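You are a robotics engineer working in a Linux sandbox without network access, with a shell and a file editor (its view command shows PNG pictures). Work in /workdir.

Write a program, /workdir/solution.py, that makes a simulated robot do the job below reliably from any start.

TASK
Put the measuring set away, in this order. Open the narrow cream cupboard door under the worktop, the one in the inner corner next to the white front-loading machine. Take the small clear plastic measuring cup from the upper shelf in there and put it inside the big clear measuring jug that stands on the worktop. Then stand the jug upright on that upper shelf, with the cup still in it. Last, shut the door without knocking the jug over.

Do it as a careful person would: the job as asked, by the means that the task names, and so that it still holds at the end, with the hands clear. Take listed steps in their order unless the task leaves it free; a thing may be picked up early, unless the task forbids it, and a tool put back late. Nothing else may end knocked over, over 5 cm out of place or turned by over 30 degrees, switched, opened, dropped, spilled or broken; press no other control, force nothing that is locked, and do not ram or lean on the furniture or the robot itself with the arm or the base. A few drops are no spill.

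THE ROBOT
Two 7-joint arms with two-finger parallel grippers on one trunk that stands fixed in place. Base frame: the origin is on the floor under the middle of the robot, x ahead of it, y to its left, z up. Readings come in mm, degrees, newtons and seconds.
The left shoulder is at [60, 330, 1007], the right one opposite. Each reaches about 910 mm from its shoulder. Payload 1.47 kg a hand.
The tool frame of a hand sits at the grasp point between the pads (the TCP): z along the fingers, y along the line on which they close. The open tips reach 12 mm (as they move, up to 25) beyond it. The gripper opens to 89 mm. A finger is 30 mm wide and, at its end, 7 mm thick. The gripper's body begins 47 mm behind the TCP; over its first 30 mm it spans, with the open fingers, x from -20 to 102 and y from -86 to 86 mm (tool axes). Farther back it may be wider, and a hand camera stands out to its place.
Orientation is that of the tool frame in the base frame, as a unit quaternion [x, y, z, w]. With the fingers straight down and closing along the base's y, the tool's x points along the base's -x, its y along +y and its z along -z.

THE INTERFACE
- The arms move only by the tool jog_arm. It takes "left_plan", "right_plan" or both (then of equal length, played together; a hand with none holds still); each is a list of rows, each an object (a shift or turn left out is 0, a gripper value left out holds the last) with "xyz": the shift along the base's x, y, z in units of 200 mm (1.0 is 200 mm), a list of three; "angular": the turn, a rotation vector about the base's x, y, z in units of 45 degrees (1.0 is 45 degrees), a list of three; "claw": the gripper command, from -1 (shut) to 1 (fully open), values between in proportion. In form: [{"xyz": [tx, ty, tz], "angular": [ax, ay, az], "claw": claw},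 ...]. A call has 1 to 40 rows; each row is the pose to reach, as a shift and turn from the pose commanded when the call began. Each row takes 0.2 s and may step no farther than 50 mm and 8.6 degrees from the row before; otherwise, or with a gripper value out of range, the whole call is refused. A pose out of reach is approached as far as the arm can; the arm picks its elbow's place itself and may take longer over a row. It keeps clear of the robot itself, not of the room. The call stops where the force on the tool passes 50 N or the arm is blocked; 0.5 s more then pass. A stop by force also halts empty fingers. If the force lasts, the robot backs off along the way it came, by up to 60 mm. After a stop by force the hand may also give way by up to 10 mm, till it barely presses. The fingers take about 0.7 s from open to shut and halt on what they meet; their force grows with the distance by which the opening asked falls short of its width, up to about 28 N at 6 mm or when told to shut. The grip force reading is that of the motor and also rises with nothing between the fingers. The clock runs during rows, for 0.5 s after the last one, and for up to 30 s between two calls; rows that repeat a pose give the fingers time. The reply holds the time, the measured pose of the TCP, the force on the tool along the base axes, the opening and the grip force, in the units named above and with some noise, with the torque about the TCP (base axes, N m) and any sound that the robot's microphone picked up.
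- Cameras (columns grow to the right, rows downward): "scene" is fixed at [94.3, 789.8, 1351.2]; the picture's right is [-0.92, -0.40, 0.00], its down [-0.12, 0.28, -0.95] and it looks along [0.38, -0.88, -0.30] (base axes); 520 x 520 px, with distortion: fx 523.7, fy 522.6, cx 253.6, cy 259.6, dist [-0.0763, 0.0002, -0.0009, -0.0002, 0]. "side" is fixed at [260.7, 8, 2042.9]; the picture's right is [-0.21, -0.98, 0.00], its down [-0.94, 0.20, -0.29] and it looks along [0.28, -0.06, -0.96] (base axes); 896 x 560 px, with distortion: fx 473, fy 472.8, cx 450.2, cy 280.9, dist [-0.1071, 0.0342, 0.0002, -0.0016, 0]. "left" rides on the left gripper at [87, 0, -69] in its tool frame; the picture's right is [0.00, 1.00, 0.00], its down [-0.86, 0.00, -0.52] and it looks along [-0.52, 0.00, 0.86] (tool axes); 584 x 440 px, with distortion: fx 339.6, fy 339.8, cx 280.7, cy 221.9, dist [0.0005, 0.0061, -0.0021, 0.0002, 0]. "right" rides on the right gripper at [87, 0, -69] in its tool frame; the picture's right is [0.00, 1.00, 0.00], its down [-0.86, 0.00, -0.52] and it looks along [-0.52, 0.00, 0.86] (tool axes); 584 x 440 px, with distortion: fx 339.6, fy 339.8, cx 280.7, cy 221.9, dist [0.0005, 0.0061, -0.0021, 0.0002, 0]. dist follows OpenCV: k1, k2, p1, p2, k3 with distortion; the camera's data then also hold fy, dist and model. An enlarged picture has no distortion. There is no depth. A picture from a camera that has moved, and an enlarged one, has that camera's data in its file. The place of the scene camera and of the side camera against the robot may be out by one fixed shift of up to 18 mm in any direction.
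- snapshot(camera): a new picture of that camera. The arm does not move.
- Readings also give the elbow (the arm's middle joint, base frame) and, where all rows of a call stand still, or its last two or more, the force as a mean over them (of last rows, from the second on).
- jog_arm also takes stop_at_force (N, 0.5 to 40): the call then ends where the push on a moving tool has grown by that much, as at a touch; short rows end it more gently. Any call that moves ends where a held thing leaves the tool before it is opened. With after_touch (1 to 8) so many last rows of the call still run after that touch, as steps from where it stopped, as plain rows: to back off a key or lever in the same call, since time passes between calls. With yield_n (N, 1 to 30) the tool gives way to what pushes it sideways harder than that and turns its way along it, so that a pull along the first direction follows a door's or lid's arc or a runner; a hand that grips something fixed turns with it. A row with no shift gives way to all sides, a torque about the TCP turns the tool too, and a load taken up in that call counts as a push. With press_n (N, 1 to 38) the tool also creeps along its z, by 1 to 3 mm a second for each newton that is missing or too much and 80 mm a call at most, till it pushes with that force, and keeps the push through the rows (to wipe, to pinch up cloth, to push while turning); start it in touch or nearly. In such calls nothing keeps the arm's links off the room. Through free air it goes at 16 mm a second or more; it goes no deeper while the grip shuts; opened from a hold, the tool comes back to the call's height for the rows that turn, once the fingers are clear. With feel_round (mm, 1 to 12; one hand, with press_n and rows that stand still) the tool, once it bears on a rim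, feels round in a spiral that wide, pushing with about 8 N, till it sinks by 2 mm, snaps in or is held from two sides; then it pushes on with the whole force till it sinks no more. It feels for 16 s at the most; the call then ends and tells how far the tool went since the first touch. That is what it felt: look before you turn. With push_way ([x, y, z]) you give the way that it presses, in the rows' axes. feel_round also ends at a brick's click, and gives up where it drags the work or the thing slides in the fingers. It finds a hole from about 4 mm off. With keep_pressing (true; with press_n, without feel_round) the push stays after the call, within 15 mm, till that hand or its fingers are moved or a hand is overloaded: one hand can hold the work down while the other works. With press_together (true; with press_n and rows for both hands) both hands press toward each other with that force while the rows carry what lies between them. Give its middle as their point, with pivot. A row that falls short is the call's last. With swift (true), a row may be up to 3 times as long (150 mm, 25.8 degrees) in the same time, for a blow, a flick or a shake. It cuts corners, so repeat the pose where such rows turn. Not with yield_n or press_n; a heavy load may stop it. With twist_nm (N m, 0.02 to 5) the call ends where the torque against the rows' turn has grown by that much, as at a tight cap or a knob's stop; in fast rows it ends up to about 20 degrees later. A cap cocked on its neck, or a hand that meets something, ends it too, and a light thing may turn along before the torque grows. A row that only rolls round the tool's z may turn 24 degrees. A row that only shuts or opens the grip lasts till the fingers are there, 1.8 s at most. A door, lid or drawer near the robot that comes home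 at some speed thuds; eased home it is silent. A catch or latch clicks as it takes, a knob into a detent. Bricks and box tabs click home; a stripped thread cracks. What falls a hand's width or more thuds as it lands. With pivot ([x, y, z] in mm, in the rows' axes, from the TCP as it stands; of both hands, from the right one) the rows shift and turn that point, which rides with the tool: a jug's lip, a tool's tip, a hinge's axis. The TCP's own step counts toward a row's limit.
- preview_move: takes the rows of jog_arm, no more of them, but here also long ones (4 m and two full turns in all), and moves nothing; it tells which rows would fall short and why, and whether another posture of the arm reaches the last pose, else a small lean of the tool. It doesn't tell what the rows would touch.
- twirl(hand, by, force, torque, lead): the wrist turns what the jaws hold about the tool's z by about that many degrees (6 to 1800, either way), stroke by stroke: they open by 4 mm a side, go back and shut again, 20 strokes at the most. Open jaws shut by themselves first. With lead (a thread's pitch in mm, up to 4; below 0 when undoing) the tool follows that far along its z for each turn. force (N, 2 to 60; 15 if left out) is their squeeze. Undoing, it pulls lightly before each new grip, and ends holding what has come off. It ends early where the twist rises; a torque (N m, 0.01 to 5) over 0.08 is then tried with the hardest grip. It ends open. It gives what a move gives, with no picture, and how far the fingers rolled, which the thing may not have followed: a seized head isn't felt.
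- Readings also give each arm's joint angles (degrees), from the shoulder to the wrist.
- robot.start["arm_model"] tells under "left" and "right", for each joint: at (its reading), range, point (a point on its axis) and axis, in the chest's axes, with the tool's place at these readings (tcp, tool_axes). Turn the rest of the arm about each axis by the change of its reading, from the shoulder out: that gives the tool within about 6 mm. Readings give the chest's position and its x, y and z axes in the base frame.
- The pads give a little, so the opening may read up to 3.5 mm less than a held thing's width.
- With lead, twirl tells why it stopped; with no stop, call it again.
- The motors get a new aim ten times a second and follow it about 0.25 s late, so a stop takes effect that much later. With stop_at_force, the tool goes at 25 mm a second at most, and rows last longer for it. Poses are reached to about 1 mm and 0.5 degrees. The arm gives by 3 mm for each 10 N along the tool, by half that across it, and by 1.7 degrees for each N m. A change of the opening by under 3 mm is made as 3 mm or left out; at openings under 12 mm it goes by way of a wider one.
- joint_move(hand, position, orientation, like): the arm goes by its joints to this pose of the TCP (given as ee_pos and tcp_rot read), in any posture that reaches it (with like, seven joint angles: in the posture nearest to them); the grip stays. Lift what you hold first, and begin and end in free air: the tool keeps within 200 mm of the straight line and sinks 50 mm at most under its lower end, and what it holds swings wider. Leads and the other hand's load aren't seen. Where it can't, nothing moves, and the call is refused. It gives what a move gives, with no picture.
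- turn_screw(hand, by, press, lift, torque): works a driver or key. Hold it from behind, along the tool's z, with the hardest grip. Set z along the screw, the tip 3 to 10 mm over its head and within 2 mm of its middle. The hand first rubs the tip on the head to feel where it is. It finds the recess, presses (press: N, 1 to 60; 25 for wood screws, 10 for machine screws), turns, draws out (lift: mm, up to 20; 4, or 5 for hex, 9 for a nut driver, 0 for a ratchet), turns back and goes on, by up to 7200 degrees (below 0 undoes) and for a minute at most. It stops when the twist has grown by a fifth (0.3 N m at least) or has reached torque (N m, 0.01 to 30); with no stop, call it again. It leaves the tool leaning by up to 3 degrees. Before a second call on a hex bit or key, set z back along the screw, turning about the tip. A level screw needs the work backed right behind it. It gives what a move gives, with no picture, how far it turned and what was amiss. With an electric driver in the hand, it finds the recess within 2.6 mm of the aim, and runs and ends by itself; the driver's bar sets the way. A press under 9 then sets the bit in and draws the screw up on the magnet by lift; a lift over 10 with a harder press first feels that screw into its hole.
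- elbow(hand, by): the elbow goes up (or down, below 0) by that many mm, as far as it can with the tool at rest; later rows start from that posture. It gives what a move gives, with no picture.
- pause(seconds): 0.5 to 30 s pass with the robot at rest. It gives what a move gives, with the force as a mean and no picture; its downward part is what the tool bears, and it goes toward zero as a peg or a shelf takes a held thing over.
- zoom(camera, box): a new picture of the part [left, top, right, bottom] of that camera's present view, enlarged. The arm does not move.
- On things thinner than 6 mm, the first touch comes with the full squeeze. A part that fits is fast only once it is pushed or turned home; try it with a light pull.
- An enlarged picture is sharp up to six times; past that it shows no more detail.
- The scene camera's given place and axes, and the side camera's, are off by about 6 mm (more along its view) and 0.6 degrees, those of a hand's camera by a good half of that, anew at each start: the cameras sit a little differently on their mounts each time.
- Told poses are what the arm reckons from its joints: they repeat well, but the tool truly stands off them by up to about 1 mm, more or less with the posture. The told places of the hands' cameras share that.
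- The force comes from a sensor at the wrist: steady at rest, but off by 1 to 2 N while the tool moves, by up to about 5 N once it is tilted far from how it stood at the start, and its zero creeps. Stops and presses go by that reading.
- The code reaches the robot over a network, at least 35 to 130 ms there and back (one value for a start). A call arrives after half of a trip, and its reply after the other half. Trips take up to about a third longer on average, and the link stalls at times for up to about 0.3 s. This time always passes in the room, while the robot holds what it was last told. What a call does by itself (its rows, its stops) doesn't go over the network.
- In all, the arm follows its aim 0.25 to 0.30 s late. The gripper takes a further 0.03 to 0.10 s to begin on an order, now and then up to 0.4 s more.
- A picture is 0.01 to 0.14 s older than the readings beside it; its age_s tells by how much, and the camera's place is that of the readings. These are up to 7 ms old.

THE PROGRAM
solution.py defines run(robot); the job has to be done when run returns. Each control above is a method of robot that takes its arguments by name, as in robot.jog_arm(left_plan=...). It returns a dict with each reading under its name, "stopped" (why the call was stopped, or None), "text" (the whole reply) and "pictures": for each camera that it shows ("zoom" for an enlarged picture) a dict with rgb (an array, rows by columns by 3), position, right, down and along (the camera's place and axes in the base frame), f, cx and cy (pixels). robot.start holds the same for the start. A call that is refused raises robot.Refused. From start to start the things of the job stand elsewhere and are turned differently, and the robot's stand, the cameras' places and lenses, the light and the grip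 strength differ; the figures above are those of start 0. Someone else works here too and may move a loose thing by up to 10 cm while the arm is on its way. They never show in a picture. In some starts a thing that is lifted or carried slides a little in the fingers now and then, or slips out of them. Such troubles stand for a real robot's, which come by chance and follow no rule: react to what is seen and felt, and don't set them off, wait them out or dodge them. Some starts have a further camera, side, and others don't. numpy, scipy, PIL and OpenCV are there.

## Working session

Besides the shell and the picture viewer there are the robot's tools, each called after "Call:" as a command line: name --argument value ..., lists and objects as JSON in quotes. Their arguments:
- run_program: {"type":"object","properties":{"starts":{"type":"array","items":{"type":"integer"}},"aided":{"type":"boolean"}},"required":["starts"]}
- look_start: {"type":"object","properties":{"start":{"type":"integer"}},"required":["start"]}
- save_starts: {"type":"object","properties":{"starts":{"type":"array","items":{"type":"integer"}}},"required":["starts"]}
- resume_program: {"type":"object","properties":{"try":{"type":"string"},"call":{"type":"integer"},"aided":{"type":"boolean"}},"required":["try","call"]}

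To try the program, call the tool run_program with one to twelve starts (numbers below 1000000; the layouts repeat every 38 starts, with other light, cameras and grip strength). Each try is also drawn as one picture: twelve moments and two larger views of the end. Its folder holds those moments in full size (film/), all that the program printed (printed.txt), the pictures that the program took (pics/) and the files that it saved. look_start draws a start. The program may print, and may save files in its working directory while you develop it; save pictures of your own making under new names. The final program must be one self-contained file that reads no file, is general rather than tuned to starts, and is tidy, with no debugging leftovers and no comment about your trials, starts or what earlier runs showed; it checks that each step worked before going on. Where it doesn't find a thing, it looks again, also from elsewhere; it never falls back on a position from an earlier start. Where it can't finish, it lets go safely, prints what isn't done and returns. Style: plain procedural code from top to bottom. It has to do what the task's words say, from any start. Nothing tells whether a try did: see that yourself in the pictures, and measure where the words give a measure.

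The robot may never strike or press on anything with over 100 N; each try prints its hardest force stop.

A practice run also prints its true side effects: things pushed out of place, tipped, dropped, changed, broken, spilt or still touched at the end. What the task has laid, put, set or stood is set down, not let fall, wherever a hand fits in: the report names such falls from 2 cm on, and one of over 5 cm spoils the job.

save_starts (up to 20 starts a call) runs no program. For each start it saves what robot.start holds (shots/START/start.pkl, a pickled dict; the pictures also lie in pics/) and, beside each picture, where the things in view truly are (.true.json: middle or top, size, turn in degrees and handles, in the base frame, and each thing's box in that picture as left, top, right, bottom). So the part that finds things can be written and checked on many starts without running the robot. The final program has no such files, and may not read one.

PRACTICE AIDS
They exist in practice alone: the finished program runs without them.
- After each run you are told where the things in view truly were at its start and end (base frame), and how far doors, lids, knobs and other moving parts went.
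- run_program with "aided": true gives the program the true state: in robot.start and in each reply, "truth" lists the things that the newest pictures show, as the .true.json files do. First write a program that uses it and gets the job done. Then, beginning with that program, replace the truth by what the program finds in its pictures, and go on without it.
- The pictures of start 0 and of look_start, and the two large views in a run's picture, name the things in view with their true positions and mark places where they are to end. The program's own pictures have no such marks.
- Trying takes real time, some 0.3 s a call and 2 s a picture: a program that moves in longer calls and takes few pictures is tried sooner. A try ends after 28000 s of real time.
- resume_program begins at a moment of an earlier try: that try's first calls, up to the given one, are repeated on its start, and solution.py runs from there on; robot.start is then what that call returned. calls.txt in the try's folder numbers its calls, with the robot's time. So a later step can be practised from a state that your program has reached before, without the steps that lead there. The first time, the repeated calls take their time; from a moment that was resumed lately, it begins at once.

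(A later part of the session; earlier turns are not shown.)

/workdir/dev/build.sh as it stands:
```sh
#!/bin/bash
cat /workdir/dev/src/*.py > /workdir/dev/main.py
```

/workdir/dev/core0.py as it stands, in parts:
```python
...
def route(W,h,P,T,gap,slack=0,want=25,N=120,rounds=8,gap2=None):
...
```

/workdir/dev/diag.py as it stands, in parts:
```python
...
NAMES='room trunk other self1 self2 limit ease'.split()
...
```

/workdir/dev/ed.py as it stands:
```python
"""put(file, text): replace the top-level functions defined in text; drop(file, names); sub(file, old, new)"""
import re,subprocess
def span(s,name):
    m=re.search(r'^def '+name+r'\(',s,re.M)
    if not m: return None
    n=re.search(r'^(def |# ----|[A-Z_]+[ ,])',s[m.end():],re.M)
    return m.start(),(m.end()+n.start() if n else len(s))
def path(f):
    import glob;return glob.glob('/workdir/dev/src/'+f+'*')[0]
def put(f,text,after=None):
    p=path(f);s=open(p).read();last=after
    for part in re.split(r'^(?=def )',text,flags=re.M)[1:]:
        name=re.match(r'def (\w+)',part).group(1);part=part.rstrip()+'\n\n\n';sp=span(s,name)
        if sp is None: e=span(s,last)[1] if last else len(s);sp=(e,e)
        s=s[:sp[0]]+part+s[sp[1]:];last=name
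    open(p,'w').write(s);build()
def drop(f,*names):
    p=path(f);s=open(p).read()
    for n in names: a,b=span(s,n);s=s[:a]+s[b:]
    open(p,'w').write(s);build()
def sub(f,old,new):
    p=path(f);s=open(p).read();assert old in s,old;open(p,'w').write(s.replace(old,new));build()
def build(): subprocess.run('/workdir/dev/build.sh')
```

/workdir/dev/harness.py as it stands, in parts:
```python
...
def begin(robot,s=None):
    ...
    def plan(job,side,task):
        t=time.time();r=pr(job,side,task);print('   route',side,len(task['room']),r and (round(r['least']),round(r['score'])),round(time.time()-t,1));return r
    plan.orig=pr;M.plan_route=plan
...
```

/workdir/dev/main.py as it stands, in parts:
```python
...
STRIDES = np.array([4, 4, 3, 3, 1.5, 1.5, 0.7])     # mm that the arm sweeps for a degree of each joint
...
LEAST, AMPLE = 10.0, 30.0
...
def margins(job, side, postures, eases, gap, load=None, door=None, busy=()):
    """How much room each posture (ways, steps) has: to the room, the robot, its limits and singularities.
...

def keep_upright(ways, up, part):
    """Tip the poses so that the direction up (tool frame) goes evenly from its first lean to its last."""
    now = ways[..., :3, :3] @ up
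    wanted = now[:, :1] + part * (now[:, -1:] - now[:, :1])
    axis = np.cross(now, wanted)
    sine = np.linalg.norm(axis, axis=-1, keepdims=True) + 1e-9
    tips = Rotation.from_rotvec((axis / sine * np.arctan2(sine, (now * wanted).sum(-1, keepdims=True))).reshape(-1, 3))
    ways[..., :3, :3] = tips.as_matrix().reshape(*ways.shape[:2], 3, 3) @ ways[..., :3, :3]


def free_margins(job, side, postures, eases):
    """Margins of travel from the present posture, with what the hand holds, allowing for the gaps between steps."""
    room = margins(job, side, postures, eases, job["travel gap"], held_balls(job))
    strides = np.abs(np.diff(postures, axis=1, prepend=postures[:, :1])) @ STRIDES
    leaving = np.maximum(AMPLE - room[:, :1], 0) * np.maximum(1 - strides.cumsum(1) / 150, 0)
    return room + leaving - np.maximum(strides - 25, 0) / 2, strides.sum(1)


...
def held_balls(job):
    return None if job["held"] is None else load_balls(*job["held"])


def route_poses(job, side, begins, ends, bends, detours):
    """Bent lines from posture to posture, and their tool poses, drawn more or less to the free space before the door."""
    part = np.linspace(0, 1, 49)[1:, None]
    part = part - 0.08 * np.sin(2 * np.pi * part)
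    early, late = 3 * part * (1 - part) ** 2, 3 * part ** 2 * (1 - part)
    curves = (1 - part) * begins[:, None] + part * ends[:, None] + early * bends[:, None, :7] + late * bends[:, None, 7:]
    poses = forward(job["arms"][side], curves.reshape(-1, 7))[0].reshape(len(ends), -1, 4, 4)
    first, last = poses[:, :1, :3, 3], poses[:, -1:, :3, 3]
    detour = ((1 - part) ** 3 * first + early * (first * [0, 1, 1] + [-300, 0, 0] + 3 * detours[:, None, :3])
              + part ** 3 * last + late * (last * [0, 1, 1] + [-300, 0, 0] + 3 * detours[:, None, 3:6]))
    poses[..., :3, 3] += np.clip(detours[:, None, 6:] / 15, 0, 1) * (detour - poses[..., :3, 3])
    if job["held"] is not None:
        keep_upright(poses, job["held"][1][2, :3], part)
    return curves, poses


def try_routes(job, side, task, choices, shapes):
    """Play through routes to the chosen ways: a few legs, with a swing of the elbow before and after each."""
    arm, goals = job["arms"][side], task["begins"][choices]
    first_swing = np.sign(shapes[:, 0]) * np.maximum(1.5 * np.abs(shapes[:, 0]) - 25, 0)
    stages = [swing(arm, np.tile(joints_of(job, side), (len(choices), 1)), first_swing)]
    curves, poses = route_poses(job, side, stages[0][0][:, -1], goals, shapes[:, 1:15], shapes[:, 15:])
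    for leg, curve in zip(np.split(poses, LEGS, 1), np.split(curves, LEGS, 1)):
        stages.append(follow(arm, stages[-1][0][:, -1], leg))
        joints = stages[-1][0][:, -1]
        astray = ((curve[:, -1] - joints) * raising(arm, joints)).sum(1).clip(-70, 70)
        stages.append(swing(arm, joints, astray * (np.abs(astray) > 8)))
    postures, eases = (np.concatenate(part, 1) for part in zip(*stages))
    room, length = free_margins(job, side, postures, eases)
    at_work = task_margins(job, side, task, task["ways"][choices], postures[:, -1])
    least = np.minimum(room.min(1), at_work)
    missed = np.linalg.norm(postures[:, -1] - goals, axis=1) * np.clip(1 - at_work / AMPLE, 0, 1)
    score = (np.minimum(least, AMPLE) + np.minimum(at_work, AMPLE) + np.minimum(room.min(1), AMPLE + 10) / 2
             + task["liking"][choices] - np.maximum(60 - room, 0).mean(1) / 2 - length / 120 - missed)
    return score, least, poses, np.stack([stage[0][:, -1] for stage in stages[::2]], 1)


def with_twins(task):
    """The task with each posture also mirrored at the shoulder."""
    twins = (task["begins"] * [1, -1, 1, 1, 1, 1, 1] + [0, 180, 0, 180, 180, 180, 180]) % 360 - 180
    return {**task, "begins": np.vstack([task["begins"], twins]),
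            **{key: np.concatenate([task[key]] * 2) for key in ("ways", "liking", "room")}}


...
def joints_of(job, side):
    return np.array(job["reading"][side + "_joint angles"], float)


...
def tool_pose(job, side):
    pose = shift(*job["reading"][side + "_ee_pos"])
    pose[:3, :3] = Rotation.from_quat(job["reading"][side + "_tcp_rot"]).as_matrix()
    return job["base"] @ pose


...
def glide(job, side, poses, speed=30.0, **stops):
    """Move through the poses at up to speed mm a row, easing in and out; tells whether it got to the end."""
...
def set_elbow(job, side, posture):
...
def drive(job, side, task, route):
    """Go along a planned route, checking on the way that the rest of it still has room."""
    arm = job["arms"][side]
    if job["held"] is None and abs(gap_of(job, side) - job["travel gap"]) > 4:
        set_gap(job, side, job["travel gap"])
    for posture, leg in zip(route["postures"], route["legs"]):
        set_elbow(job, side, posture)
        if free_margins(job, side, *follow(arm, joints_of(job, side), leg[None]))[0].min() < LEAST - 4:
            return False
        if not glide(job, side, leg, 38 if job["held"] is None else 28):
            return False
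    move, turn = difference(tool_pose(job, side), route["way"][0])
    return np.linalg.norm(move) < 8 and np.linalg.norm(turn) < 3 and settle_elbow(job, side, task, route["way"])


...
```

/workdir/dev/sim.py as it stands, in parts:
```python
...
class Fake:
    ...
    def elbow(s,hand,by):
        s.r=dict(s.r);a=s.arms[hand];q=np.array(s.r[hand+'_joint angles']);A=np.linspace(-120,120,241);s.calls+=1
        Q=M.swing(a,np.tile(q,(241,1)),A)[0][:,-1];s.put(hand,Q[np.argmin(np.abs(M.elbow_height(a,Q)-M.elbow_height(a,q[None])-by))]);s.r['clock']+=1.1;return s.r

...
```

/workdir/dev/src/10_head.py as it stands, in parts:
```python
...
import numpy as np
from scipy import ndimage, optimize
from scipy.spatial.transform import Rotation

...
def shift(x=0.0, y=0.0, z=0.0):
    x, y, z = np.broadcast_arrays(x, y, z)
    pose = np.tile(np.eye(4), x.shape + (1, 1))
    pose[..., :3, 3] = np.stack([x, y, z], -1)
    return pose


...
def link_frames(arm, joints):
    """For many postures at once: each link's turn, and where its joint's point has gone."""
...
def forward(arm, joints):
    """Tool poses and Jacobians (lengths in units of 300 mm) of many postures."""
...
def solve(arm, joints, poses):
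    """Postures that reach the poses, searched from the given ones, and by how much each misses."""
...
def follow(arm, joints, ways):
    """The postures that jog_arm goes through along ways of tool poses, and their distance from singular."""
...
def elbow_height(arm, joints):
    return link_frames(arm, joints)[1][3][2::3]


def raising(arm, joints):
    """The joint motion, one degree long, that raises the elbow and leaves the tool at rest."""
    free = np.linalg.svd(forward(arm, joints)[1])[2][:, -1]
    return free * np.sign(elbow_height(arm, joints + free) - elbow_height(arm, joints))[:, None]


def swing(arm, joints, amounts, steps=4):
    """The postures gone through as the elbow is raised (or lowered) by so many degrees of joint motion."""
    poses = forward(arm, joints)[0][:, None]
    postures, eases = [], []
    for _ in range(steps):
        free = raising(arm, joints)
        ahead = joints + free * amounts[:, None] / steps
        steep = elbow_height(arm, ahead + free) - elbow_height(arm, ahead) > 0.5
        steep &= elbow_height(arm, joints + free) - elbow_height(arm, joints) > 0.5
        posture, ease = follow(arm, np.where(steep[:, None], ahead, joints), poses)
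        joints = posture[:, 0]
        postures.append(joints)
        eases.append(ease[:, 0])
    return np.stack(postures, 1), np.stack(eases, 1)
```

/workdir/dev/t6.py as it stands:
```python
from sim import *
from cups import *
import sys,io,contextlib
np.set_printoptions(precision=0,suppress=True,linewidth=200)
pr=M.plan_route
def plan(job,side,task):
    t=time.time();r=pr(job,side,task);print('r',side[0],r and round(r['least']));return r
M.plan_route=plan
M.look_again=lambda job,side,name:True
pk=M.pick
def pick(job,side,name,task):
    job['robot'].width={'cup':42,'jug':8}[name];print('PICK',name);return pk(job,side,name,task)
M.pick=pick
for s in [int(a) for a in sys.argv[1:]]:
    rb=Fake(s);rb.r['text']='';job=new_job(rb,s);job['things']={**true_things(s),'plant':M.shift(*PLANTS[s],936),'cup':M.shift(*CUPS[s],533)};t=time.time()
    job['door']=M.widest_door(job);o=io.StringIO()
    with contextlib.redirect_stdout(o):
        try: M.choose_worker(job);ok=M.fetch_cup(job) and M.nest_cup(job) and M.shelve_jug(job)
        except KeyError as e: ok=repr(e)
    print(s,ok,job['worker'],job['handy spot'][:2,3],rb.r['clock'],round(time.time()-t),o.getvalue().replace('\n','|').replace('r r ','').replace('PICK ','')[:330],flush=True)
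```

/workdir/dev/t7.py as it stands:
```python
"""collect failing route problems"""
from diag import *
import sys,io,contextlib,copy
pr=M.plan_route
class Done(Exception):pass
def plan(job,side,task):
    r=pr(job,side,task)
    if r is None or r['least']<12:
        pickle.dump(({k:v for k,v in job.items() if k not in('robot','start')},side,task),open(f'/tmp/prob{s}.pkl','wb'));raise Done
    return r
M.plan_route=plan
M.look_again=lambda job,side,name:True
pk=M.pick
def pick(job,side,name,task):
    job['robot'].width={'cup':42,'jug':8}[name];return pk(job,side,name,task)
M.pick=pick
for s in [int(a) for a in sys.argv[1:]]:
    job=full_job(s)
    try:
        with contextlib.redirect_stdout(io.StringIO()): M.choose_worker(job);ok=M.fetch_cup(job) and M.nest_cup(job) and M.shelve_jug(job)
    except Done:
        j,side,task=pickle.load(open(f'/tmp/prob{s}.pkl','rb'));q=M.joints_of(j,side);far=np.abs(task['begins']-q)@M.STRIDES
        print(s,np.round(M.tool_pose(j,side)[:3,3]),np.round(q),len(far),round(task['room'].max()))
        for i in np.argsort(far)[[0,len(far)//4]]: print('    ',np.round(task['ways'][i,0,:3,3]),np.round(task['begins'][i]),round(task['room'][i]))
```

```bash
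cd /workdir/runs; sed -n '/^widen/,$p' 016_start11/printed.txt | grep -v "snapshot\|elbow\|^ *$" | sed "s/jog_arm {'right_plan': //; s/jog_arm {'left_plan': /L/" | cut -c1-150
```

```text
widen True 70.0
direct -1000.0
hook 36 [54.6 56.2]
   route right 386 (31, 133) 0.6
TRUE before gap jug [  28.3 -172.3  936. ] yaw 84 tilt 0 | cup [118.8 -49.5 533. ] yaw 45 tilt 0
  [27] 1} t 65.0 p [-287.7 -159.7  983.7] F [0. 0. 0.] gap 40.0  
TRUE after gap jug [  28.3 -172.3  936. ] yaw 84 tilt 0 | cup [118.8 -49.5 533. ] yaw 45 tilt 0
  [29] 6} t 67.0 p [-239.3 -139.2 1052. ] F [-0.2  0.1 -0.4] gap 40.0  
  [30] 7} t 69.2 p [-209.6 -132.5 1146.6] F [-0.4  0.1 -0.5] gap 40.0  
  [31] 7} t 71.3 p [-133.1 -138.  1174.8] F [-0.9  0.5  0.2] gap 40.0  
  [32] 7} t 73.4 p [ -26.2 -171.6 1155.8] F [-0.7  0.  -0.4] gap 40.0  
  [33] 1} t 74.3 p [ -26.8 -171.6 1154.4] F [-0.8 -0.1 -0.3] gap 40.0  
TRUE look jug jug [  28.3 -172.3  936. ] yaw 84 tilt 0 | cup [118.8 -49.5 533. ] yaw 45 tilt 0
  [35] 3} t 75.7 p [ -26.2 -171.8 1127.5] F [-0.4 -0.4 -0.4] gap 40.0  
  [36] 5, 'stop_at_force': 6} t 78.6 p [ -26.6 -171.3 1074.7] F [-0.5  0.2 -0.6] gap 40.0  
TRUE before gap jug [  28.3 -172.3  936. ] yaw 84 tilt 0 | cup [118.8 -49.5 533. ] yaw 45 tilt 0
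  [38] 1} t 80.0 p [ -26.8 -171.2 1074.9] F [-0.4  0.1 -0.6] gap 8.8  
TRUE after gap jug [  29.1 -168.1  936. ] yaw 87 tilt 1 | cup [118.8 -49.5 533. ] yaw 45 tilt 0
  [40] 9} t 82.7 p [ -25.5 -171.9 1166.7] F [-0.6  0.1 -1.9] gap 8.8  
  [41] 2} t 83.8 p [ -26.2 -172.  1154.2] F [-0.5  0.4 -1.9] gap 8.8  
TRUE held jug [  31.2 -168.8 1016. ] yaw 87 tilt 2 | cup [118.8 -49.5 533. ] yaw 45 tilt 0
   moment [0.0, 0.03, -0.08] expected [  29.4 -172.8 1016. ]
   route right 435 (30, 48) 3.9
  [43] 8} t 90.9 p [-159.6 -171.9 1173.7] F [-0.7 -0.3 -2.1] gap 8.8  
  [44] 9} t 94.2 p [-231.1 -177.9 1038.7] F [-0.6 -0.1 -1.7] gap 8.8  
  [48] 11} t 100.5 p [-159.9 -158.7  820.7] F [-0.6  0.2 -1.9] gap 8.8  
  [50] 7} t 103.7 p [-118.9 -128.   736.2] F [-0.8 -0.1 -1.8] gap 8.8  
TRUE arrived jug [ -64.7 -151.6  588. ] yaw 51 tilt 9 | cup [118.8 -49.5 533. ] yaw 45 tilt 0
   expected [ -60.7 -145.3  600.2]
  [52] 6} t 105.7 p [ -45.9 -114.9  719.1] F [-0.8  0.  -1.8] gap 8.8  
TRUE look cup jug [   3.9 -146.7  571. ] yaw 43 tilt 9 | cup [118.8 -49.5 533. ] yaw 45 tilt 0
  [54] 6} t 107.8 p [ -6.2 -83.1 718.7] F [-0.5  0.2 -2.3] gap 8.8  
TRUE look cup jug [  43.3 -114.   571. ] yaw 42 tilt 9 | cup [118.8 -49.5 533. ] yaw 45 tilt 0
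  [56] 4, 'stop_at_force': 3} t 111.2 p [  3.8 -75.2 676.4] F [-0.6  0.4 -1.8] gap 8.8  
  [57] 20} t 115.9 p [  30.6 -194.4  678.2] F [-0.4 -0.1 -2.2] gap 8.8  
TRUE look cup jug [  47.2 -247.7  539. ] yaw 13 tilt 1 | cup [ 137.9 -222.7  533. ] yaw 45 tilt 0
  [59] 10} t 118.7 p [  25.2 -195.2  717.4] F [ 0.1  0.2 -1.7] gap 8.8  
TRUE look cup jug [  53.5 -247.   568. ] yaw 13 tilt 11 | cup [ 142.8 -227.7  533. ] yaw 45 tilt 0
TRUE held jug [  54.2 -246.2  569. ] yaw 12 tilt 11 | cup [ 142.8 -227.7  533. ] yaw 45 tilt 0
   moment [0.07, -0.02, -0.03] expected [  64.  -243.7  582.1]
  [62] 5} t 121.2 p [ -31.5 -200.4  733.6] F [-0.5 -0.2 -1.8] gap 8.8  
   route right 1062 (14, 25) 2.1
  [64] 10} t 127.0 p [-136.8 -124.9  843.3] F [-0.6  0.3 -2.1] gap 7.9  
  [65] 13} t 131.0 p [-188.1 -266.6 1068.9] F [-0.5  0.2 -2.1] gap 7.2  
  [69] 17} t 138.4 p [  24.3 -541.7 1191.9] F [ 0.   0.6 -2. ] gap 7.2  
  [71] 10} t 142.3 p [ 159.5 -670.6 1149.5] F [ 0.3  0.7 -1.3] gap 6.5  
TRUE arrived jug [ 121.5 -716.1  985. ] yaw -35 tilt 7 | cup [ 142.8 -227.7  533. ] yaw 45 tilt 0
   expected [ 128.8 -715.7 1010.9]
  [73] 5} t 144.2 p [ 159.2 -669.1 1099.1] F [ 0.4  0.5 -1.6] gap 6.5  
  [74] 16, 'stop_at_force': 3} t 146.1 p [ 159.4 -668.8 1092. ] F [0.5 0.5 0.3] gap 6.5 STOP stopped in row 6 (right hand): the force on the tool chan
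TRUE before gap jug [ 120.1 -714.6  927. ] yaw -35 tilt 7 | cup [ 142.8 -227.7  533. ] yaw 45 tilt 0
  [76] 1} t 147.6 p [ 158.6 -669.4 1091.7] F [0.4 0.6 0.2] gap 38.9  
TRUE after gap jug [ 113.  -707.2  936. ] yaw -44 tilt 0 | cup [ 142.8 -227.7  533. ] yaw 45 tilt 0
  [78] 5} t 149.4 p [ 159.4 -669.3 1149.7] F [ 0.4  0.5 -0.2] gap 38.9  
direct 60.0
   route right 444 (28, 56) 0.7
TRUE before gap jug [ 113.  -707.2  936. ] yaw -44 tilt 0 | cup [ 142.8 -227.7  533. ] yaw 45 tilt 0
  [80] 1} t 152.0 p [ 159.4 -669.5 1149.8] F [ 0.6  0.5 -0.2] gap 66.1  
TRUE after gap jug [ 113.  -707.2  936. ] yaw -44 tilt 0 | cup [ 142.8 -227.7  533. ] yaw 45 tilt 0
  [82] 11} t 155.0 p [  73.6 -516.3 1323.8] F [ 0.1  0.4 -0.1] gap 66.1  
  [83] 13} t 158.3 p [ -63.6 -248.9 1231.6] F [-0.2  0.6 -0.2] gap 66.1  
  [84] 15} t 162.0 p [ -79.8 -198.6  853.1] F [-0.5  0.6 -0.5] gap 66.1  
  [86] 9} t 165.5 p [-124.4 -253.9  675.4] F [ 0.1  0.4 -0.5] gap 66.1  
  [87] 10} t 168.2 p [  59.7 -212.3  608.6] F [-0.2  0.5  0.3] gap 66.1  
TRUE look cup jug [ 113.  -707.2  936. ] yaw -44 tilt 0 | cup [ 142.8 -227.7  533. ] yaw 45 tilt 0
  [89] 4} t 169.9 p [  86.6 -217.7  601.7] F [-0.1  0.4 -0.5] gap 66.1  
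  [90] 5, 'stop_at_force': 6} t 172.8 p [ 139.4 -227.3  588.8] F [-0.1  0.4 -0.6] gap 66.1  
TRUE before gap jug [ 113.  -707.2  936. ] yaw -44 tilt 0 | cup [ 142.8 -227.7  533. ] yaw 45 tilt 0
  [92] 1} t 174.8 p [ 139.6 -227.3  588.8] F [ 0.1  0.4 -0.4] gap 44.5  
TRUE after gap jug [ 113.  -707.2  936. ] yaw -44 tilt 0 | cup [ 142.8 -227.7  533. ] yaw 45 tilt 0
  [94] 10} t 177.6 p [  59.1 -211.4  620.7] F [ 0.1  0.6 -0.2] gap 44.5  
  [95] 13} t 180.9 p [-124.1 -254.3  674.7] F [ 0.2  0.4 -0.7] gap 44.8  
TRUE held jug [ 113.  -707.2  936. ] yaw -44 tilt 0 | cup [-120.2 -254.6  619. ] yaw 45 tilt 0
   moment [-0.04, 0.01, -0.04] expected [-121.5 -254.2  619.2]
   route right 862 (30, 51) 0.5
  [97] 7} t 184.1 p [-219.1 -277.3  693.4] F [-0.3  0.4 -0.6] gap 44.5  
  [98] 9} t 186.6 p [-283.3 -283.1  845. ] F [ 0.1  0.5 -0.2] gap 44.8  
  [100] 12} t 190.9 p [-119.8 -260.1 1016.1] F [ 0.3  0.6 -0.3] gap 44.8  
  [101] 11} t 193.8 p [  87.  -234.1 1066.6] F [-0.2  0.4 -0.4] gap 43.9  
TRUE arrived jug [ 113.  -707.2  936. ] yaw -44 tilt 0 | cup [  91.2 -235.5 1013. ] yaw 45 tilt 1
   expected [  89.8 -234.9 1011.1]
  [103] 5} t 195.6 p [  87.4 -233.5 1015.7] F [ 0.1  0.6 -0.5] gap 43.9  
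  [104] 16, 'stop_at_force': 3} t 199.6 p [  87.5 -233.6  989.5] F [-0.1  0.5  0.2] gap 43.9 STOP stopped in row 16 (right hand): the force on the too
TRUE before gap jug [ 113.  -707.2  936. ] yaw -44 tilt 0 | cup [  91.9 -234.8  936. ] yaw 45 tilt 2
  [106] 1} t 201.0 p [  87.5 -233.6  989.5] F [ 0.   0.3 -0.2] gap 65.5  
TRUE after gap jug [ 113.  -707.2  936. ] yaw -44 tilt 0 | cup [  90.5 -234.8  936. ] yaw 45 tilt 0
  [108] 6} t 203.1 p [  87.  -233.3 1067. ] F [ 0.2  0.6 -0.5] gap 65.5  
  [109] 4} t 205.0 p [  88.2 -236.1 1096. ] F [ 0.1  0.6 -0.4] gap 65.5  
   route right 394 (51, 74) 0.6
  [110] 6} t 207.5 p [   9.8 -233.9 1089. ] F [ 0.2  0.5 -0.9] gap 65.5  
  [111] 7} t 209.5 p [-105.1 -211.4 1076.6] F [ 0.3  0.8 -0.3] gap 65.5  
  [112] 8} t 211.8 p [ -50.8 -210.6 1071.7] F [0.5 0.4 0.3] gap 65.5  
  [113] 8} t 214.1 p [  90.2 -234.5 1088.2] F [ 0.4  0.5 -0.2] gap 65.5  
  [114] 1} t 215.0 p [  89.7 -234.1 1087.7] F [ 0.1  0.6 -0.3] gap 65.5  
TRUE look cup jug [ 113.  -707.2  936. ] yaw -44 tilt 0 | cup [  90.5 -234.8  936. ] yaw 45 tilt 0
  [116] 5} t 216.8 p [  90.2 -235.  1064.7] F [-0.1  0.6 -0.1] gap 65.5  
  [117] 4, 'stop_at_force': 6} t 219.5 p [  90.7 -234.2 1017.6] F [-0.1  0.7 -0.1] gap 65.5  
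TRUE before gap jug [ 113.  -707.2  936. ] yaw -44 tilt 0 | cup [  90.5 -234.8  936. ] yaw 45 tilt 0
  [119] 1} t 221.4 p [  90.9 -234.5 1017.6] F [0.4 0.4 0.2] gap 44.5  
TRUE after gap jug [ 113.  -707.2  936. ] yaw -44 tilt 0 | cup [  90.5 -234.8  936. ] yaw 45 tilt 0
  [121] 8} t 223.8 p [  90.7 -235.  1100.1] F [0.1 0.4 0. ] gap 44.5  
  [122] 3} t 225.1 p [  89.7 -233.4 1088.2] F [0.1 0.4 0. ] gap 44.5  
TRUE held jug [ 113.  -707.2  936. ] yaw -44 tilt 0 | cup [  89.1 -233.3 1006. ] yaw 45 tilt 0
   moment [-0.03, 0.05, 0.0] expected [  89.9 -233.1 1006.2]
   route right 374 (24, 55) 2.1
  [124] 9} t 230.0 p [ -33.7 -281.4 1170.2] F [-0.3  0.7  0.4] gap 44.5  
  [125] 7} t 232.1 p [ -52.6 -368.3 1226.7] F [-0.3  0.6 -0.4] gap 44.5  
  [126] 11} t 235.0 p [  36.1 -562.7 1274.8] F [-0.1  0.4  0. ] gap 44.5  
  [130] 10} t 240.7 p [ 128.2 -714.7 1196.1] F [0.1 0.4 0. ] gap 44.5  
TRUE arrived jug [ 113.  -707.2  936. ] yaw -44 tilt 0 | cup [ 129.4 -713.5 1113. ] yaw 45 tilt 3
   expected [ 131.7 -712.1 1114.2]
  [132] 7} t 243.0 p [ 128.2 -713.8 1095.8] F [-0.4  0.5 -0.1] gap 44.5  
  [133] 28, 'stop_at_force': 3} t 249.1 p [ 128.8 -714.3 1047.2] F [-0.4  0.6  0.7] gap 44.5 STOP stopped in row 27 (right hand): the force on the too
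TRUE before gap jug [ 118.7 -711.5  930. ] yaw -44 tilt 6 | cup [ 128.  -714.9  966. ] yaw 45 tilt 0
  [135] 1} t 250.3 p [ 128.3 -714.1 1048.4] F [-0.4  1.1  2.8] gap 54.0  
TRUE after gap jug [ 121.4 -714.4  931. ] yaw -44 tilt 4 | cup [ 140.7 -724.8  939. ] yaw 45 tilt 4
  [137] 9} t 253.7 p [ 128.8 -715.7 1194.9] F [-0.1  0.5  0.2] gap 54.4  
shelf [-979.   103.   106.2]
   route right 287 (31, 181) 0.6
TRUE before gap jug [ 116.6 -710.8  936. ] yaw -44 tilt 0 | cup [ 138.6 -722.7  940. ] yaw 45 tilt 0
  [139] 1} t 259.4 p [ 128.7 -715.5 1195.1] F [-0.4  0.8 -0.1] gap 40.3  
TRUE after gap jug [ 116.6 -710.8  936. ] yaw -44 tilt 0 | cup [ 138.6 -722.7  940. ] yaw 45 tilt 0
  [141] 6} t 261.4 p [  89.  -696.1 1243.9] F [-0.6  0.6 -0.2] gap 40.3  
  [142] 8} t 263.7 p [  83.7 -678.  1278.9] F [-0.5  0.8  0. ] gap 40.3  
  [144] 8} t 267.0 p [ 108.1 -708.2 1217.7] F [-0.9  0.8 -0.2] gap 40.3  
  [146] 6} t 270.0 p [  85.6 -749.3 1158.4] F [-0.4  0.7  0.2] gap 40.3  
  [147] 1} t 270.8 p [  87.2 -749.5 1158.3] F [ 0.1  0.9 -0.1] gap 40.3  
TRUE look jug jug [ 116.6 -710.8  936. ] yaw -44 tilt 0 | cup [ 138.6 -722.7  940. ] yaw 45 tilt 0
  [149] 5} t 272.7 p [  71.9 -742.1 1131.3] F [-0.5  0.9  0. ] gap 40.3  
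  [150] 5, 'stop_at_force': 6} t 275.8 p [  72.7 -742.7 1077.7] F [-0.5  0.2  0.1] gap 40.3  
TRUE before gap jug [ 116.6 -710.8  936. ] yaw -44 tilt 0 | cup [ 138.6 -722.7  940. ] yaw 45 tilt 0
  [152] 1} t 277.2 p [  72.7 -742.6 1077.7] F [-1.1  0.2  0.3] gap 7.9  
TRUE after gap jug [ 116.8 -707.7  935. ] yaw -41 tilt 1 | cup [ 139.3 -719.1  941. ] yaw 45 tilt 1
  [154] 9} t 279.9 p [  72.1 -742.5 1170.6] F [-0.7  1.1 -1.8] gap 7.9  
  [155] 3} t 281.1 p [  86.1 -749.2 1157.4] F [-0.8  0.6 -1.6] gap 7.9  
TRUE held jug [ 128.2 -709.1 1014. ] yaw -38 tilt 2 | cup [ 152.7 -709.9 1020. ] yaw 45 tilt 2
   moment [-0.1, 0.08, -0.03] expected [ 128.2 -713.7 1015.6]
   route right 658 None 6.6
TRUE arrived jug [ 128.2 -709.1 1014. ] yaw -38 tilt 2 | cup [ 152.7 -709.9 1020. ] yaw 45 tilt 2
   expected [ 128.2 -713.7 1015.6]
shelf [-979.   104.9  105.4]
KEYERROR 'jug'
```

View /workdir/runs/016_start11/film.png

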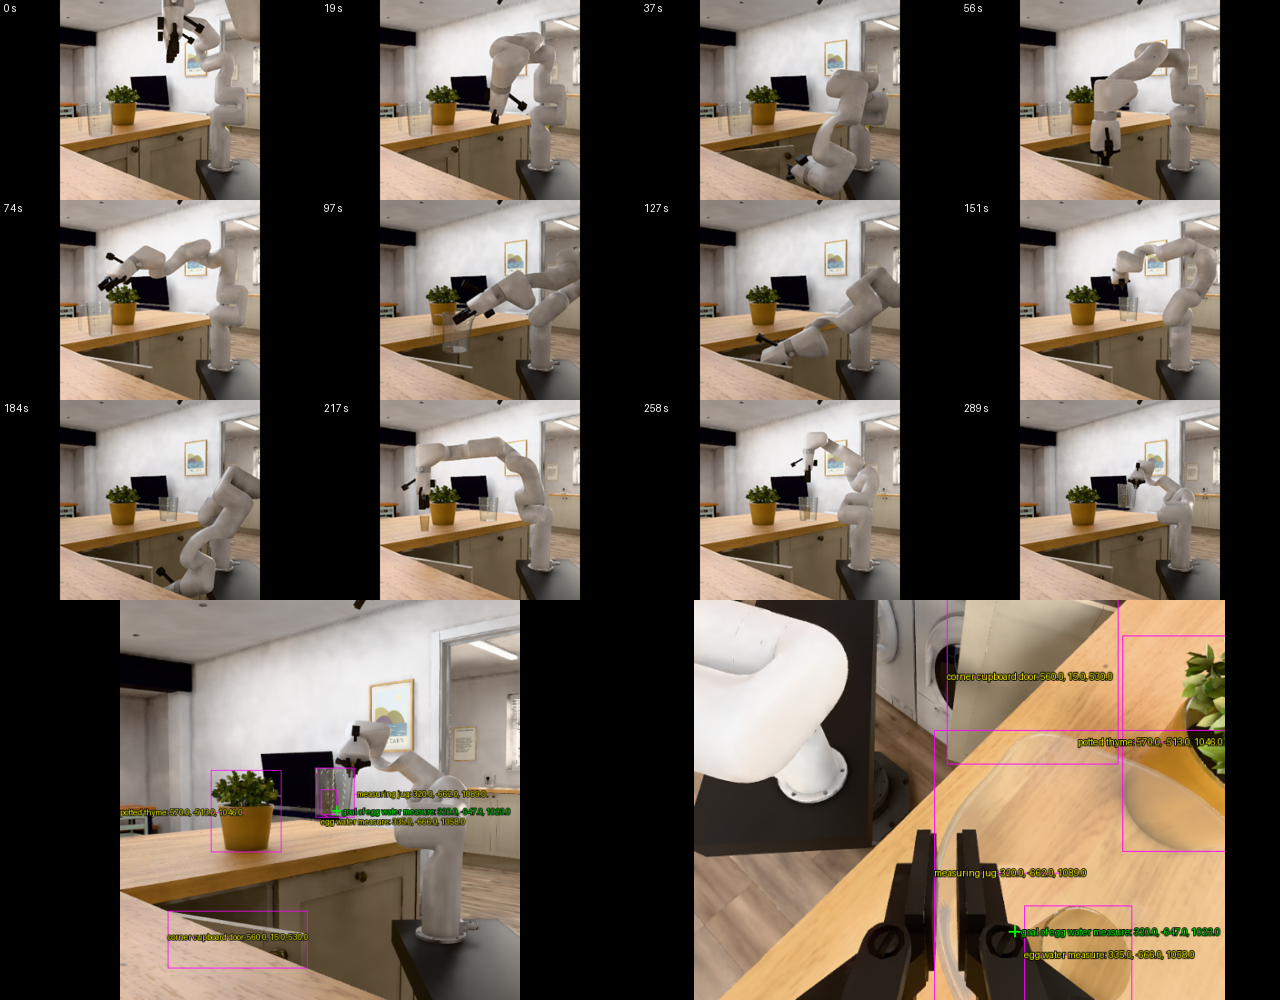

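```bash
cd /workdir/dev; export OMP_NUM_THREADS=1; cp -r src /tmp/src_ga; python - <<'E'
from ed import *
s=open(path('10')).read();a,b=span(s,'swing');old=s[a:b]
t=open('sim.py').read()
if 'old_swing' not in t:
    t=t.replace('M.swing(','M.old_swing(')+"exec('''"+old.replace('def swing','def old_swing')+"''',M.__dict__)\n";open('sim.py','w').write(t)
put('10','''
def swing(arm, joints, wanted):
    """The postures gone through as the elbow swings toward the wanted ones; it can't pass its highest or lowest place."""
    poses = forward(arm, joints)[0][:, None]
    postures, eases = [], []
    for left in range(5, 0, -1):
        free = raising(arm, joints)
        ahead = joints + free * (((wanted - joints) * free).sum(1, keepdims=True) / left).clip(-25, 25)
        steep = elbow_height(arm, ahead + free) - elbow_height(arm, ahead) > 0.4
        steep &= elbow_height(arm, joints + free) - elbow_height(arm, joints) > 0.4
        posture, ease = follow(arm, np.where(steep[:, None], ahead, joints), poses)
        joints = posture[:, 0]
        postures.append(joints)
        eases.append(ease[:, 0])
    return np.stack(postures, 1), np.stack(eases, 1)
''')
drop('20','route_poses','try_routes','with_twins')
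put('20','''
def tipped(poses, up, wanted):
    """The poses tipped so that their direction up (tool frame) points as wanted."""
    now = poses[..., :3, :3] @ up
    axis = np.cross(now, wanted)
    sine = np.linalg.norm(axis, axis=-1, keepdims=True) + 1e-9
    tips = Rotation.from_rotvec((axis / sine * np.arctan2(sine, (now * wanted).sum(-1, keepdims=True))).reshape(-1, 3))
    poses = poses.copy()
    poses[..., :3, :3] = tips.as_matrix().reshape(*poses.shape[:-2], 3, 3) @ poses[..., :3, :3]
    return poses
''',after='keep_upright')
drop('20','keep_upright')
put('20','''
def leg_poses(job, side, begins, ends):
    """Tool poses along straight lines from posture to posture; what the hand holds is not tipped on the way."""
    part = np.linspace(0, 1, 16)[:, None]
    part = part - 0.08 * np.sin(2 * np.pi * part)
    lines = begins[:, None] + part * (ends - begins)[:, None]
    poses = forward(job["arms"][side], lines.reshape(-1, 7))[0].reshape(len(ends), -1, 4, 4)
    if job["held"] is None:
        return poses
    up = job["held"][1][2, :3]
    return tipped(poses, up, ((1 - part) * (poses[:, :1, :3, :3] @ up) + part * (poses[:, -1:, :3, :3] @ up)))


def leg_costs(job, side, begins, ends):
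    """Play through legs of a route, the tool's way first and then a swing of the elbow; tight ones cost more."""
    arm = job["arms"][side]
    moved = follow(arm, begins, leg_poses(job, side, begins, ends))
    postures, eases = (np.concatenate(part, 1) for part in zip(moved, swing(arm, moved[0][:, -1], ends)))
    room, length = free_margins(job, side, postures, eases)
    least = room.min(1) - np.maximum(np.abs(postures[:, -1] - ends) @ STRIDES - 15, 0)
    return np.where(least > LEAST, 150 + length + 5 * np.maximum(AMPLE + 5 - least, 0) ** 2, np.inf)


def stopovers(job, side, begins, ends):
    """Roomy postures scattered between the begins and the ends, some drawn to the free space before the door."""
    arm, random, count = job["arms"][side], job["random"], len(begins)
    seeds = begins + random.random((count, 1)) * (ends - begins)
    seeds += random.normal(size=(count, 7)) * random.uniform(3, 30, (count, 1))
    poses = forward(arm, seeds)[0]
    porch = random.uniform([-330, -380, 700], [-120, -120, 1250], (count, 3))
    poses[:, :3, 3] += random.uniform(-0.5, 1.3, (count, 1)).clip(0, 1) * (porch - poses[:, :3, 3])
    if job["held"] is not None:
        poses = tipped(poses, job["held"][1][2, :3], np.array([0, 0, 1.0]))
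    joints, error = solve(arm, seeds, poses)
    room = margins(job, side, *follow(arm, joints, poses[:, None]), job["travel gap"], held_balls(job))[:, 0]
    return joints[np.argsort(-np.minimum(room, AMPLE + 15) + 1e3 * (error > 3e-3), kind="stable")[:count // 6]]


def goal_postures(job, side, task):
    """Some of the task's ways, their postures (also mirrored at the shoulder), and what each costs in merit."""
    twins = (task["begins"] * [1, -1, 1, 1, 1, 1, 1] + [0, 180, 0, 180, 180, 180, 180]) % 360 - 180
    postures = np.vstack([task["begins"], twins])
    loss = 25 * np.tile(merits_of(task).max() - merits_of(task), 2)
    far = np.abs(postures - joints_of(job, side)) @ STRIDES + 1e4 * (np.abs(postures).max(1) > 170)
    picks = np.argsort(loss + far / 2 - job["random"].gumbel(0, 150, len(far)))[:60]
    return task["ways"][picks % len(twins)], postures[picks], loss[picks]


def plan_route(job, side, task):
    """Grow a net of legs until it leads to a beginning of the task; that way and the postures up to it, or None."""
    ways, goals, loss = goal_postures(job, side, task)
    random, start = job["random"], len(goals)
    nodes, costs = np.vstack([goals, joints_of(job, side)]), np.zeros((start + 1, start + 1))
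    spent, patience = np.append(np.full(start, np.inf), 0), 3
    for attempt in range(24):
        apart = spatial.distance.cdist(nodes * STRIDES, nodes * STRIDES, "cityblock")
        ahead = (apart[:, :start] + loss).min(1)
        hopeful = (costs == 0) & (spent[:, None] + apart + 200 < np.minimum(spent, (spent[:start] + loss).min() - ahead))
        hopeful[:start] = False
        urgency = np.where(hopeful, spent[:, None] / 3 + apart + ahead + random.gumbel(0, 80, apart.shape), np.inf)
        a, b = np.unravel_index(np.argsort(urgency, axis=None)[:np.clip(hopeful.sum(), 1, 250)], apart.shape)
        costs[a, b] = leg_costs(job, side, nodes[a], nodes[b])
        spent, before = csgraph.dijkstra(costs, indices=start, return_predecessors=True)
        goal = np.argmin(spent[:start] + loss)
        patience -= np.isfinite(spent[goal])
        if patience < 0 or spent[goal] + loss[goal] < 1.2 * ahead[start] + 450:
            break
        if attempt % 2 == 0:
            reached = nodes[start:][np.isfinite(spent[start:])]
            fresh = stopovers(job, side, random.choice(reached, 600), random.choice(goals, 600))
            nodes, costs = np.vstack([nodes, fresh]), np.pad(costs, (0, len(fresh)))
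            spent = np.append(spent, np.full(len(fresh), np.inf))
    if not np.isfinite(spent[goal]):
        return None
    chain = [goal]
    while chain[0] != start:
        chain.insert(0, before[chain[0]])
    return {"way": ways[goal], "postures": nodes[chain]}
''',after='held_balls')
put('20','''
def merits_of(task):
    return 2 * np.minimum(task["room"], AMPLE) + task["liking"] if task else np.array([-1e3])
''',after='options')
sub('10','from scipy import ndimage, optimize\n','from scipy import ndimage, optimize, spatial\nfrom scipy.sparse import csgraph\n')
sub('30','''    for posture, leg in zip(route["postures"], route["legs"]):
        set_elbow(job, side, posture)
''','''    postures = route["postures"]
    for leg, posture in zip(leg_poses(job, side, postures[:-1], postures[1:]), postures[1:]):
''')
sub('30','''else 28):
            return False
''','''else 28):
            return False
        set_elbow(job, side, posture)
''')
E
cat > t8.py <<'E'
from diag import *
import sys,glob
np.set_printoptions(precision=0,suppress=True,linewidth=200)
for fn in sorted(glob.glob('/tmp/prob*.pkl')):
    job,side,task=pickle.load(open(fn,'rb'));o=[]
    for k in range(2):
        t=time.time();r=M.plan_route(job,side,task);o.append((r and route_least(job,side,r),round(time.time()-t,1)))
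    print(fn[9:-4],side,job['held'] and job['held'][0],len(task['room']),round(task['room'].max()),o)
E
cat >> sim.py <<'E'
def route_least(job,side,r):
    P=r['postures'];arm=job['arms'][side];m=M.follow(arm,P[:-1],M.leg_poses(job,side,P[:-1],P[1:]))
    p,e=(np.concatenate(x,1) for x in zip(m,M.swing(arm,m[0][:,-1],P[1:])));room,l=M.free_margins(job,side,p,e)
    return np.round(room.min(1)).astype(int).tolist(),round(l.sum())
E
sed -i "s/r and (round(r\['least'\]),round(r\['score'\]))/r and sim.route_least(job,side,r)/" harness.py
sed -i "s/r and round(r\['least'\])/r and min(route_least(job,side,r)[0])/" t6.py; sed -i "s/r is None or r\['least'\]<12/r is None/" t7.py
time python t8.py
```

```text
0 right None 609 46 [(([89, 76, 35], 1093), 0.7), (([78, 36, 58], 1199), 0.6)]
10 right jug 590 27 [(None, 3.5), (([51, 62, 44, 10], 2317), 1.9)]
11 right jug 1074 30 [(([39, 20, 30], 1496), 1.2), (([38, 28, 40, 46, 29], 2150), 2.0)]
13 left jug 446 22 [(None, 3.5), (None, 3.5)]
15 right jug 578 27 [(None, 3.6), (None, 3.5)]
30 right None 227 21 [(([85, 32], 1191), 0.4), (([80, 55], 1201), 0.3)]
32 right jug 9 16 [(None, 3.5), (None, 3.5)]
36 right jug 721 40 [(([39, 60, 54, 34, 45], 1592), 1.7), (([48, 73, 73, 30, 56], 1455), 3.0)]
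5 right jug 104 18 [(None, 3.6), (None, 3.6)]
6 right jug 22 15 [(([51, 43, 45, 36, 40], 1555), 0.9), (([51, 51, 44, 31], 1660), 0.8)]
real	0m46.011s
user	0m43.712s
sys	0m2.200s
```

```bash
cd /workdir/dev; export OMP_NUM_THREADS=1; python - <<'E'
from ed import *
put('20','''
def plan_route(job, side, task):
    """Grow nets of legs from here and from the task's beginnings until they meet; a way and the postures up to it."""
    ways, goals, loss = goal_postures(job, side, task)
    random, start = job["random"], len(goals)
    nodes, costs, patience = np.vstack([goals, joints_of(job, side)]), np.zeros((start + 1, start + 1)), 3
    for attempt in range(30):
        spent, before = csgraph.dijkstra(costs, indices=start, return_predecessors=True)
        left = (csgraph.dijkstra(costs.T, indices=np.arange(start)) + loss[:, None]).min(0)
        patience -= np.isfinite(left[start])
        if patience < 0 or left[start] < 1.2 * (np.abs(goals - nodes[start]) @ STRIDES + loss).min() + 450:
            break
        if attempt % 2:
            fresh = stopovers(job, side, *(random.choice(nodes[np.isfinite(net)], 600) for net in (spent, left)))
            nodes, costs = np.vstack([nodes, fresh]), np.pad(costs, (0, len(fresh)))
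            spent, left = (np.append(net, np.full(len(fresh), np.inf)) for net in (spent, left))
        apart = spatial.distance.cdist(nodes * STRIDES, nodes * STRIDES, "cityblock")
        behind = np.where(np.isfinite(spent), spent, apart[start])[:, None]
        ahead = np.where(np.isfinite(left), left, (apart[:, :start] + loss).min(1))
        hopeful = (costs == 0) & (apart > 0) & (behind + apart + ahead + 200 < left[start])
        hopeful[:start] = False
        delay = apart + (behind + ahead) / 3 + random.gumbel(0, 80, apart.shape)
        reached, leads = np.isfinite(spent), np.isfinite(left)
        kinds = np.outer(reached, leads), np.outer(reached, ~reached), np.outer(~leads, leads)
        pairs = [np.argwhere(hopeful & kind)[np.argsort(delay[hopeful & kind])[:90]] for kind in kinds]
        a, b = np.vstack(pairs + [[start, 0]]).T
        costs[a, b] = leg_costs(job, side, nodes[a], nodes[b])
    chain = [np.argmin(spent[:start] + loss)]
    while before[chain[0]] >= 0:
        chain.insert(0, before[chain[0]])
    return {"way": ways[chain[-1]], "postures": nodes[chain]} if chain[0] == start else None
''')
E
time python t8.py
```

```text
0 right None 609 46 [(([89, 76, 50], 1177), 0.8), (([89, 67, 32], 1093), 0.9)]
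10 right jug 590 27 [(None, 6.7), (None, 6.4)]
11 right jug 1074 30 [(([39, 33, 39, 45, 37, 46], 1933), 2.6), (([39, 24, 56, 41], 2250), 1.1)]
13 left jug 446 22 [(None, 6.5), (None, 6.5)]
15 right jug 578 27 [(None, 6.3), (([43, 66, 13, 33], 2312), 2.0)]
30 right None 227 21 [(([80, 59, 51], 1220), 0.6), (([84, 35], 1273), 0.6)]
32 right jug 9 16 [(None, 6.2), (None, 6.2)]
36 right jug 721 40 [(([51, 78, 91, 91, 46, 37], 1649), 1.9), (([37, 75, 76, 44, 43], 1493), 1.8)]
5 right jug 104 18 [(([41, 41, 62, 43, 45, 24, 30], 2095), 6.0), (None, 6.5)]
6 right jug 22 15 [(([51, 47, 33, 29], 1706), 0.9), (([48, 39, 30], 1623), 0.9)]
real	1m11.778s
user	1m8.931s
sys	0m2.567s
```

```bash
cd /workdir/dev; export OMP_NUM_THREADS=1; cat > t9.py <<'E'
from diag import *
import sys
np.set_printoptions(precision=0,suppress=True,linewidth=200)
exec(inspect.getsource(M.plan_route).replace('    chain = [np.argmin','    globals()["DBG"]=nodes,spent,left,costs\n    chain = [np.argmin'),M.__dict__)
for s in sys.argv[1:]:
    job,side,task=pickle.load(open(f'/tmp/prob{s}.pkl','rb'));arm=job['arms'][side]
    r=M.plan_route(job,side,task);nodes,spent,left,costs=M.DBG;R,L=np.isfinite(spent),np.isfinite(left)
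    print(s,bool(r),len(nodes),R.sum(),L.sum(),'shoulder',arm['points'][0])
    X=M.forward(arm,nodes)[0];el=M.link_frames(arm,nodes)[1][3].reshape(-1,3)
    print(' leads tcp',X[L][:,:3,3].min(0),X[L][:,:3,3].max(0),'elbow',el[L].min(0),el[L].max(0),'\n reached',X[R][:,:3,3].min(0),X[R][:,:3,3].max(0),el[R].min(0),el[R].max(0))
    d=M.spatial.distance.cdist(nodes*M.STRIDES,nodes*M.STRIDES,'cityblock');d[~R]=1e9;d[:,~L]=1e9
    for k in np.argsort(d,axis=None)[[0,3,10]]:
        a,b=np.unravel_index(k,d.shape);P=nodes[[a,b]];m=M.follow(arm,P[:-1],M.leg_poses(job,side,P[:-1],P[1:]))
        p,e=(np.concatenate(x,1) for x in zip(m,M.swing(arm,m[0][:,-1],P[1:])));c,room=M.parts(job,side,p,e,job['travel gap'],M.held_balls(job))
        print('  ',round(d[a,b]),P[0],P[1],X[a,:3,3],X[b,:3,3],'miss',round(np.abs(p[0,-1]-P[1])@M.STRIDES),' '.join(f'{NAMES[j]}={c[j,0].min():.0f}' for j in range(7) if c[j,0].min()<25),room[0].min(0).argmin())
E
python t9.py 10 13 32 15
```

```text
10 False 1561 458 126 shoulder [-229. -717. 1007.]
 leads tcp [-329. -417.  650.] [ -29. -132. 1208.] elbow [-472. -736.  924.] [-205. -427. 1304.] 
 reached [-568. -842.  740.] [ 274.  -54. 1466.] [ -351. -1010.  1059.] [-115. -496. 1304.]
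   251 [ 87.  32. -18. 118. -42.  71. 142.] [108.  41. -46. 118. -28.  60. 127.] [-248. -296.  792.] [-217. -269.  805.] miss 258  37
   278 [ 87.  32. -18. 118. -42.  71. 142.] [ 94.  54. -46. 116.  -1.  68. 131.] [-248. -296.  792.] [-130. -373.  730.] miss 0  32
   300 [ 79.  34. -18. 115. -47.  68. 138.] [ 94.  54. -46. 116.  -1.  68. 131.] [-186. -258.  795.] [-130. -373.  730.] miss 286  32
13 False 1561 603 348 shoulder [-545. -195. 1007.]
 leads tcp [-327. -617.  627.] [ -31. -121. 1213.] elbow [-636. -491. 1025.] [-259. -153. 1304.] 
 reached [-412. -741.  824.] [ 173.  214. 1511.] [-807. -403. 1106.] [-368. -117. 1305.]
   261 [  20.  -22.   31.  148.   93.   37. -102.] [ 19. -21.  23. 139. 124. -52. -73.] [-304. -597.  982.] [-188. -245. 1065.] miss 944 room=19 trunk=0 ease=-6 61
   266 [  20.  -22.   31.  148.   93.   37. -102.] [ 22. -12.  28. 150. 111. -51. -46.] [-304. -597.  982.] [-193. -256.  987.] miss 319 limit=-1 ease=19 60
   295 [ 13. -19.  18. 129.  62.  33. -66.] [ 19. -21.  23. 139. 124. -52. -73.] [-130. -525. 1125.] [-188. -245. 1065.] miss 943 trunk=0 61
32 False 1519 769 18 shoulder [-229. -717. 1007.]
 leads tcp [ -94. -329.  754.] [ -52. -299.  781.] elbow [-480. -561.  940.] [-460. -540.  982.] 
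 reached [-467. -965.  758.] [ 315. -114. 1522.] [-485. -998. 1056.] [  57. -538. 1305.]
   280 [112.  45. -57. 104. -21.  80. 127.] [112.  91. -67. 105.  14.  76. 116.] [-204. -256.  908.] [ -94. -320.  770.] miss 0 room=12 trunk=13 32
   318 [105.  53. -49. 115. -11.  72. 139.] [112.  91. -67. 105.  14.  76. 116.] [-160. -338.  780.] [ -94. -320.  770.] miss 0 room=1 trunk=13 61
   341 [109.  43. -58.  99. -11. 104. 135.] [112.  91. -67. 105.  14.  76. 116.] [-224. -334.  944.] [ -94. -320.  770.] miss 0 room=8 trunk=13 32
15 False 1561 403 243 shoulder [-229. -717. 1007.]
 leads tcp [-372. -400.  691.] [ -20. -108. 1230.] elbow [-468. -701.  925.] [-170. -454. 1304.] 
 reached [-478. -820.  755.] [ 297. -122. 1525.] [-459. -949. 1146.] [-136. -506. 1305.]
   48 [ 78.  -0.  -7. 117. -61.  77. 108.] [ 84.   3.  -9. 116. -61.  75. 110.] [-254. -218. 1057.] [-300. -214. 1039.] miss 30  56
   91 [ 78.  -0.  -7. 117. -61.  77. 108.] [ 81.   4. -17. 123. -61.  73. 118.] [-254. -218. 1057.] [-197. -233.  983.] miss 47  61
   109 [ 67.  -8.  -5. 125. -66.  66. 102.] [ 81.  -8. -17. 122. -66.  70. 102.] [-192. -218. 1072.] [-199. -216. 1085.] miss 101  61
```

```bash
cd /workdir/dev; cp ../solution.py s_handle.py; cat > ../solution.py <<'E'
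import sys;sys.path.insert(0,'/workdir/dev')
from harness import *
import io,contextlib
def run(robot):
    job=begin(robot);side='right';arm=job['arms'][side];job['robot']=robot
    def phi():
        q=M.joints_of(job,side)[None];P=M.link_frames(arm,q)[1];s,e,w=P[0],P[3],P[5];n=(w-s)/np.linalg.norm(w-s)
        up=np.array([0,0,1.])-n[2]*n;up/=np.linalg.norm(up);l=np.cross(up,n)
        sl=(M.elbow_height(arm,q+M.raising(arm,q)*.1)-M.elbow_height(arm,q))[0]*10
        return f"phi {np.degrees(np.arctan2((e-s)@l,(e-s)@up)):.1f} slope {sl:.2f} z {e[2]:.1f} told {job['reading']['right_elbow'][2]} q {q[0]}"
    def el(by):
        try: job['reading']=robot.elbow(hand=side,by=by);print('  elbow',by,phi(),job['reading']['clock'])
        except robot.Refused as e: print('  refused',by,e)
    def go(*d):
        M.glide(job,side,job['base']@M.shift(*d)@job['room']@M.tool_pose(job,side));print('go',d,phi())
    go(250,0,100);el(-30);el(300);print(job['reading']['text'][:300]);el(300);el(-3);el(-5);el(-10);el(300)
    go(0,-30,0);el(-10);el(-30);el(300);go(0,30,0);el(-10);el(300);go(0,-100,0);el(-10);el(300);go(0,100,0);el(-10);el(300)
    go(-150,0,0);el(300);go(0,-60,0);el(-10);el(300);go(0,60,0);el(-10);el(2);el(5)
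E
```

```text
(no output)
```

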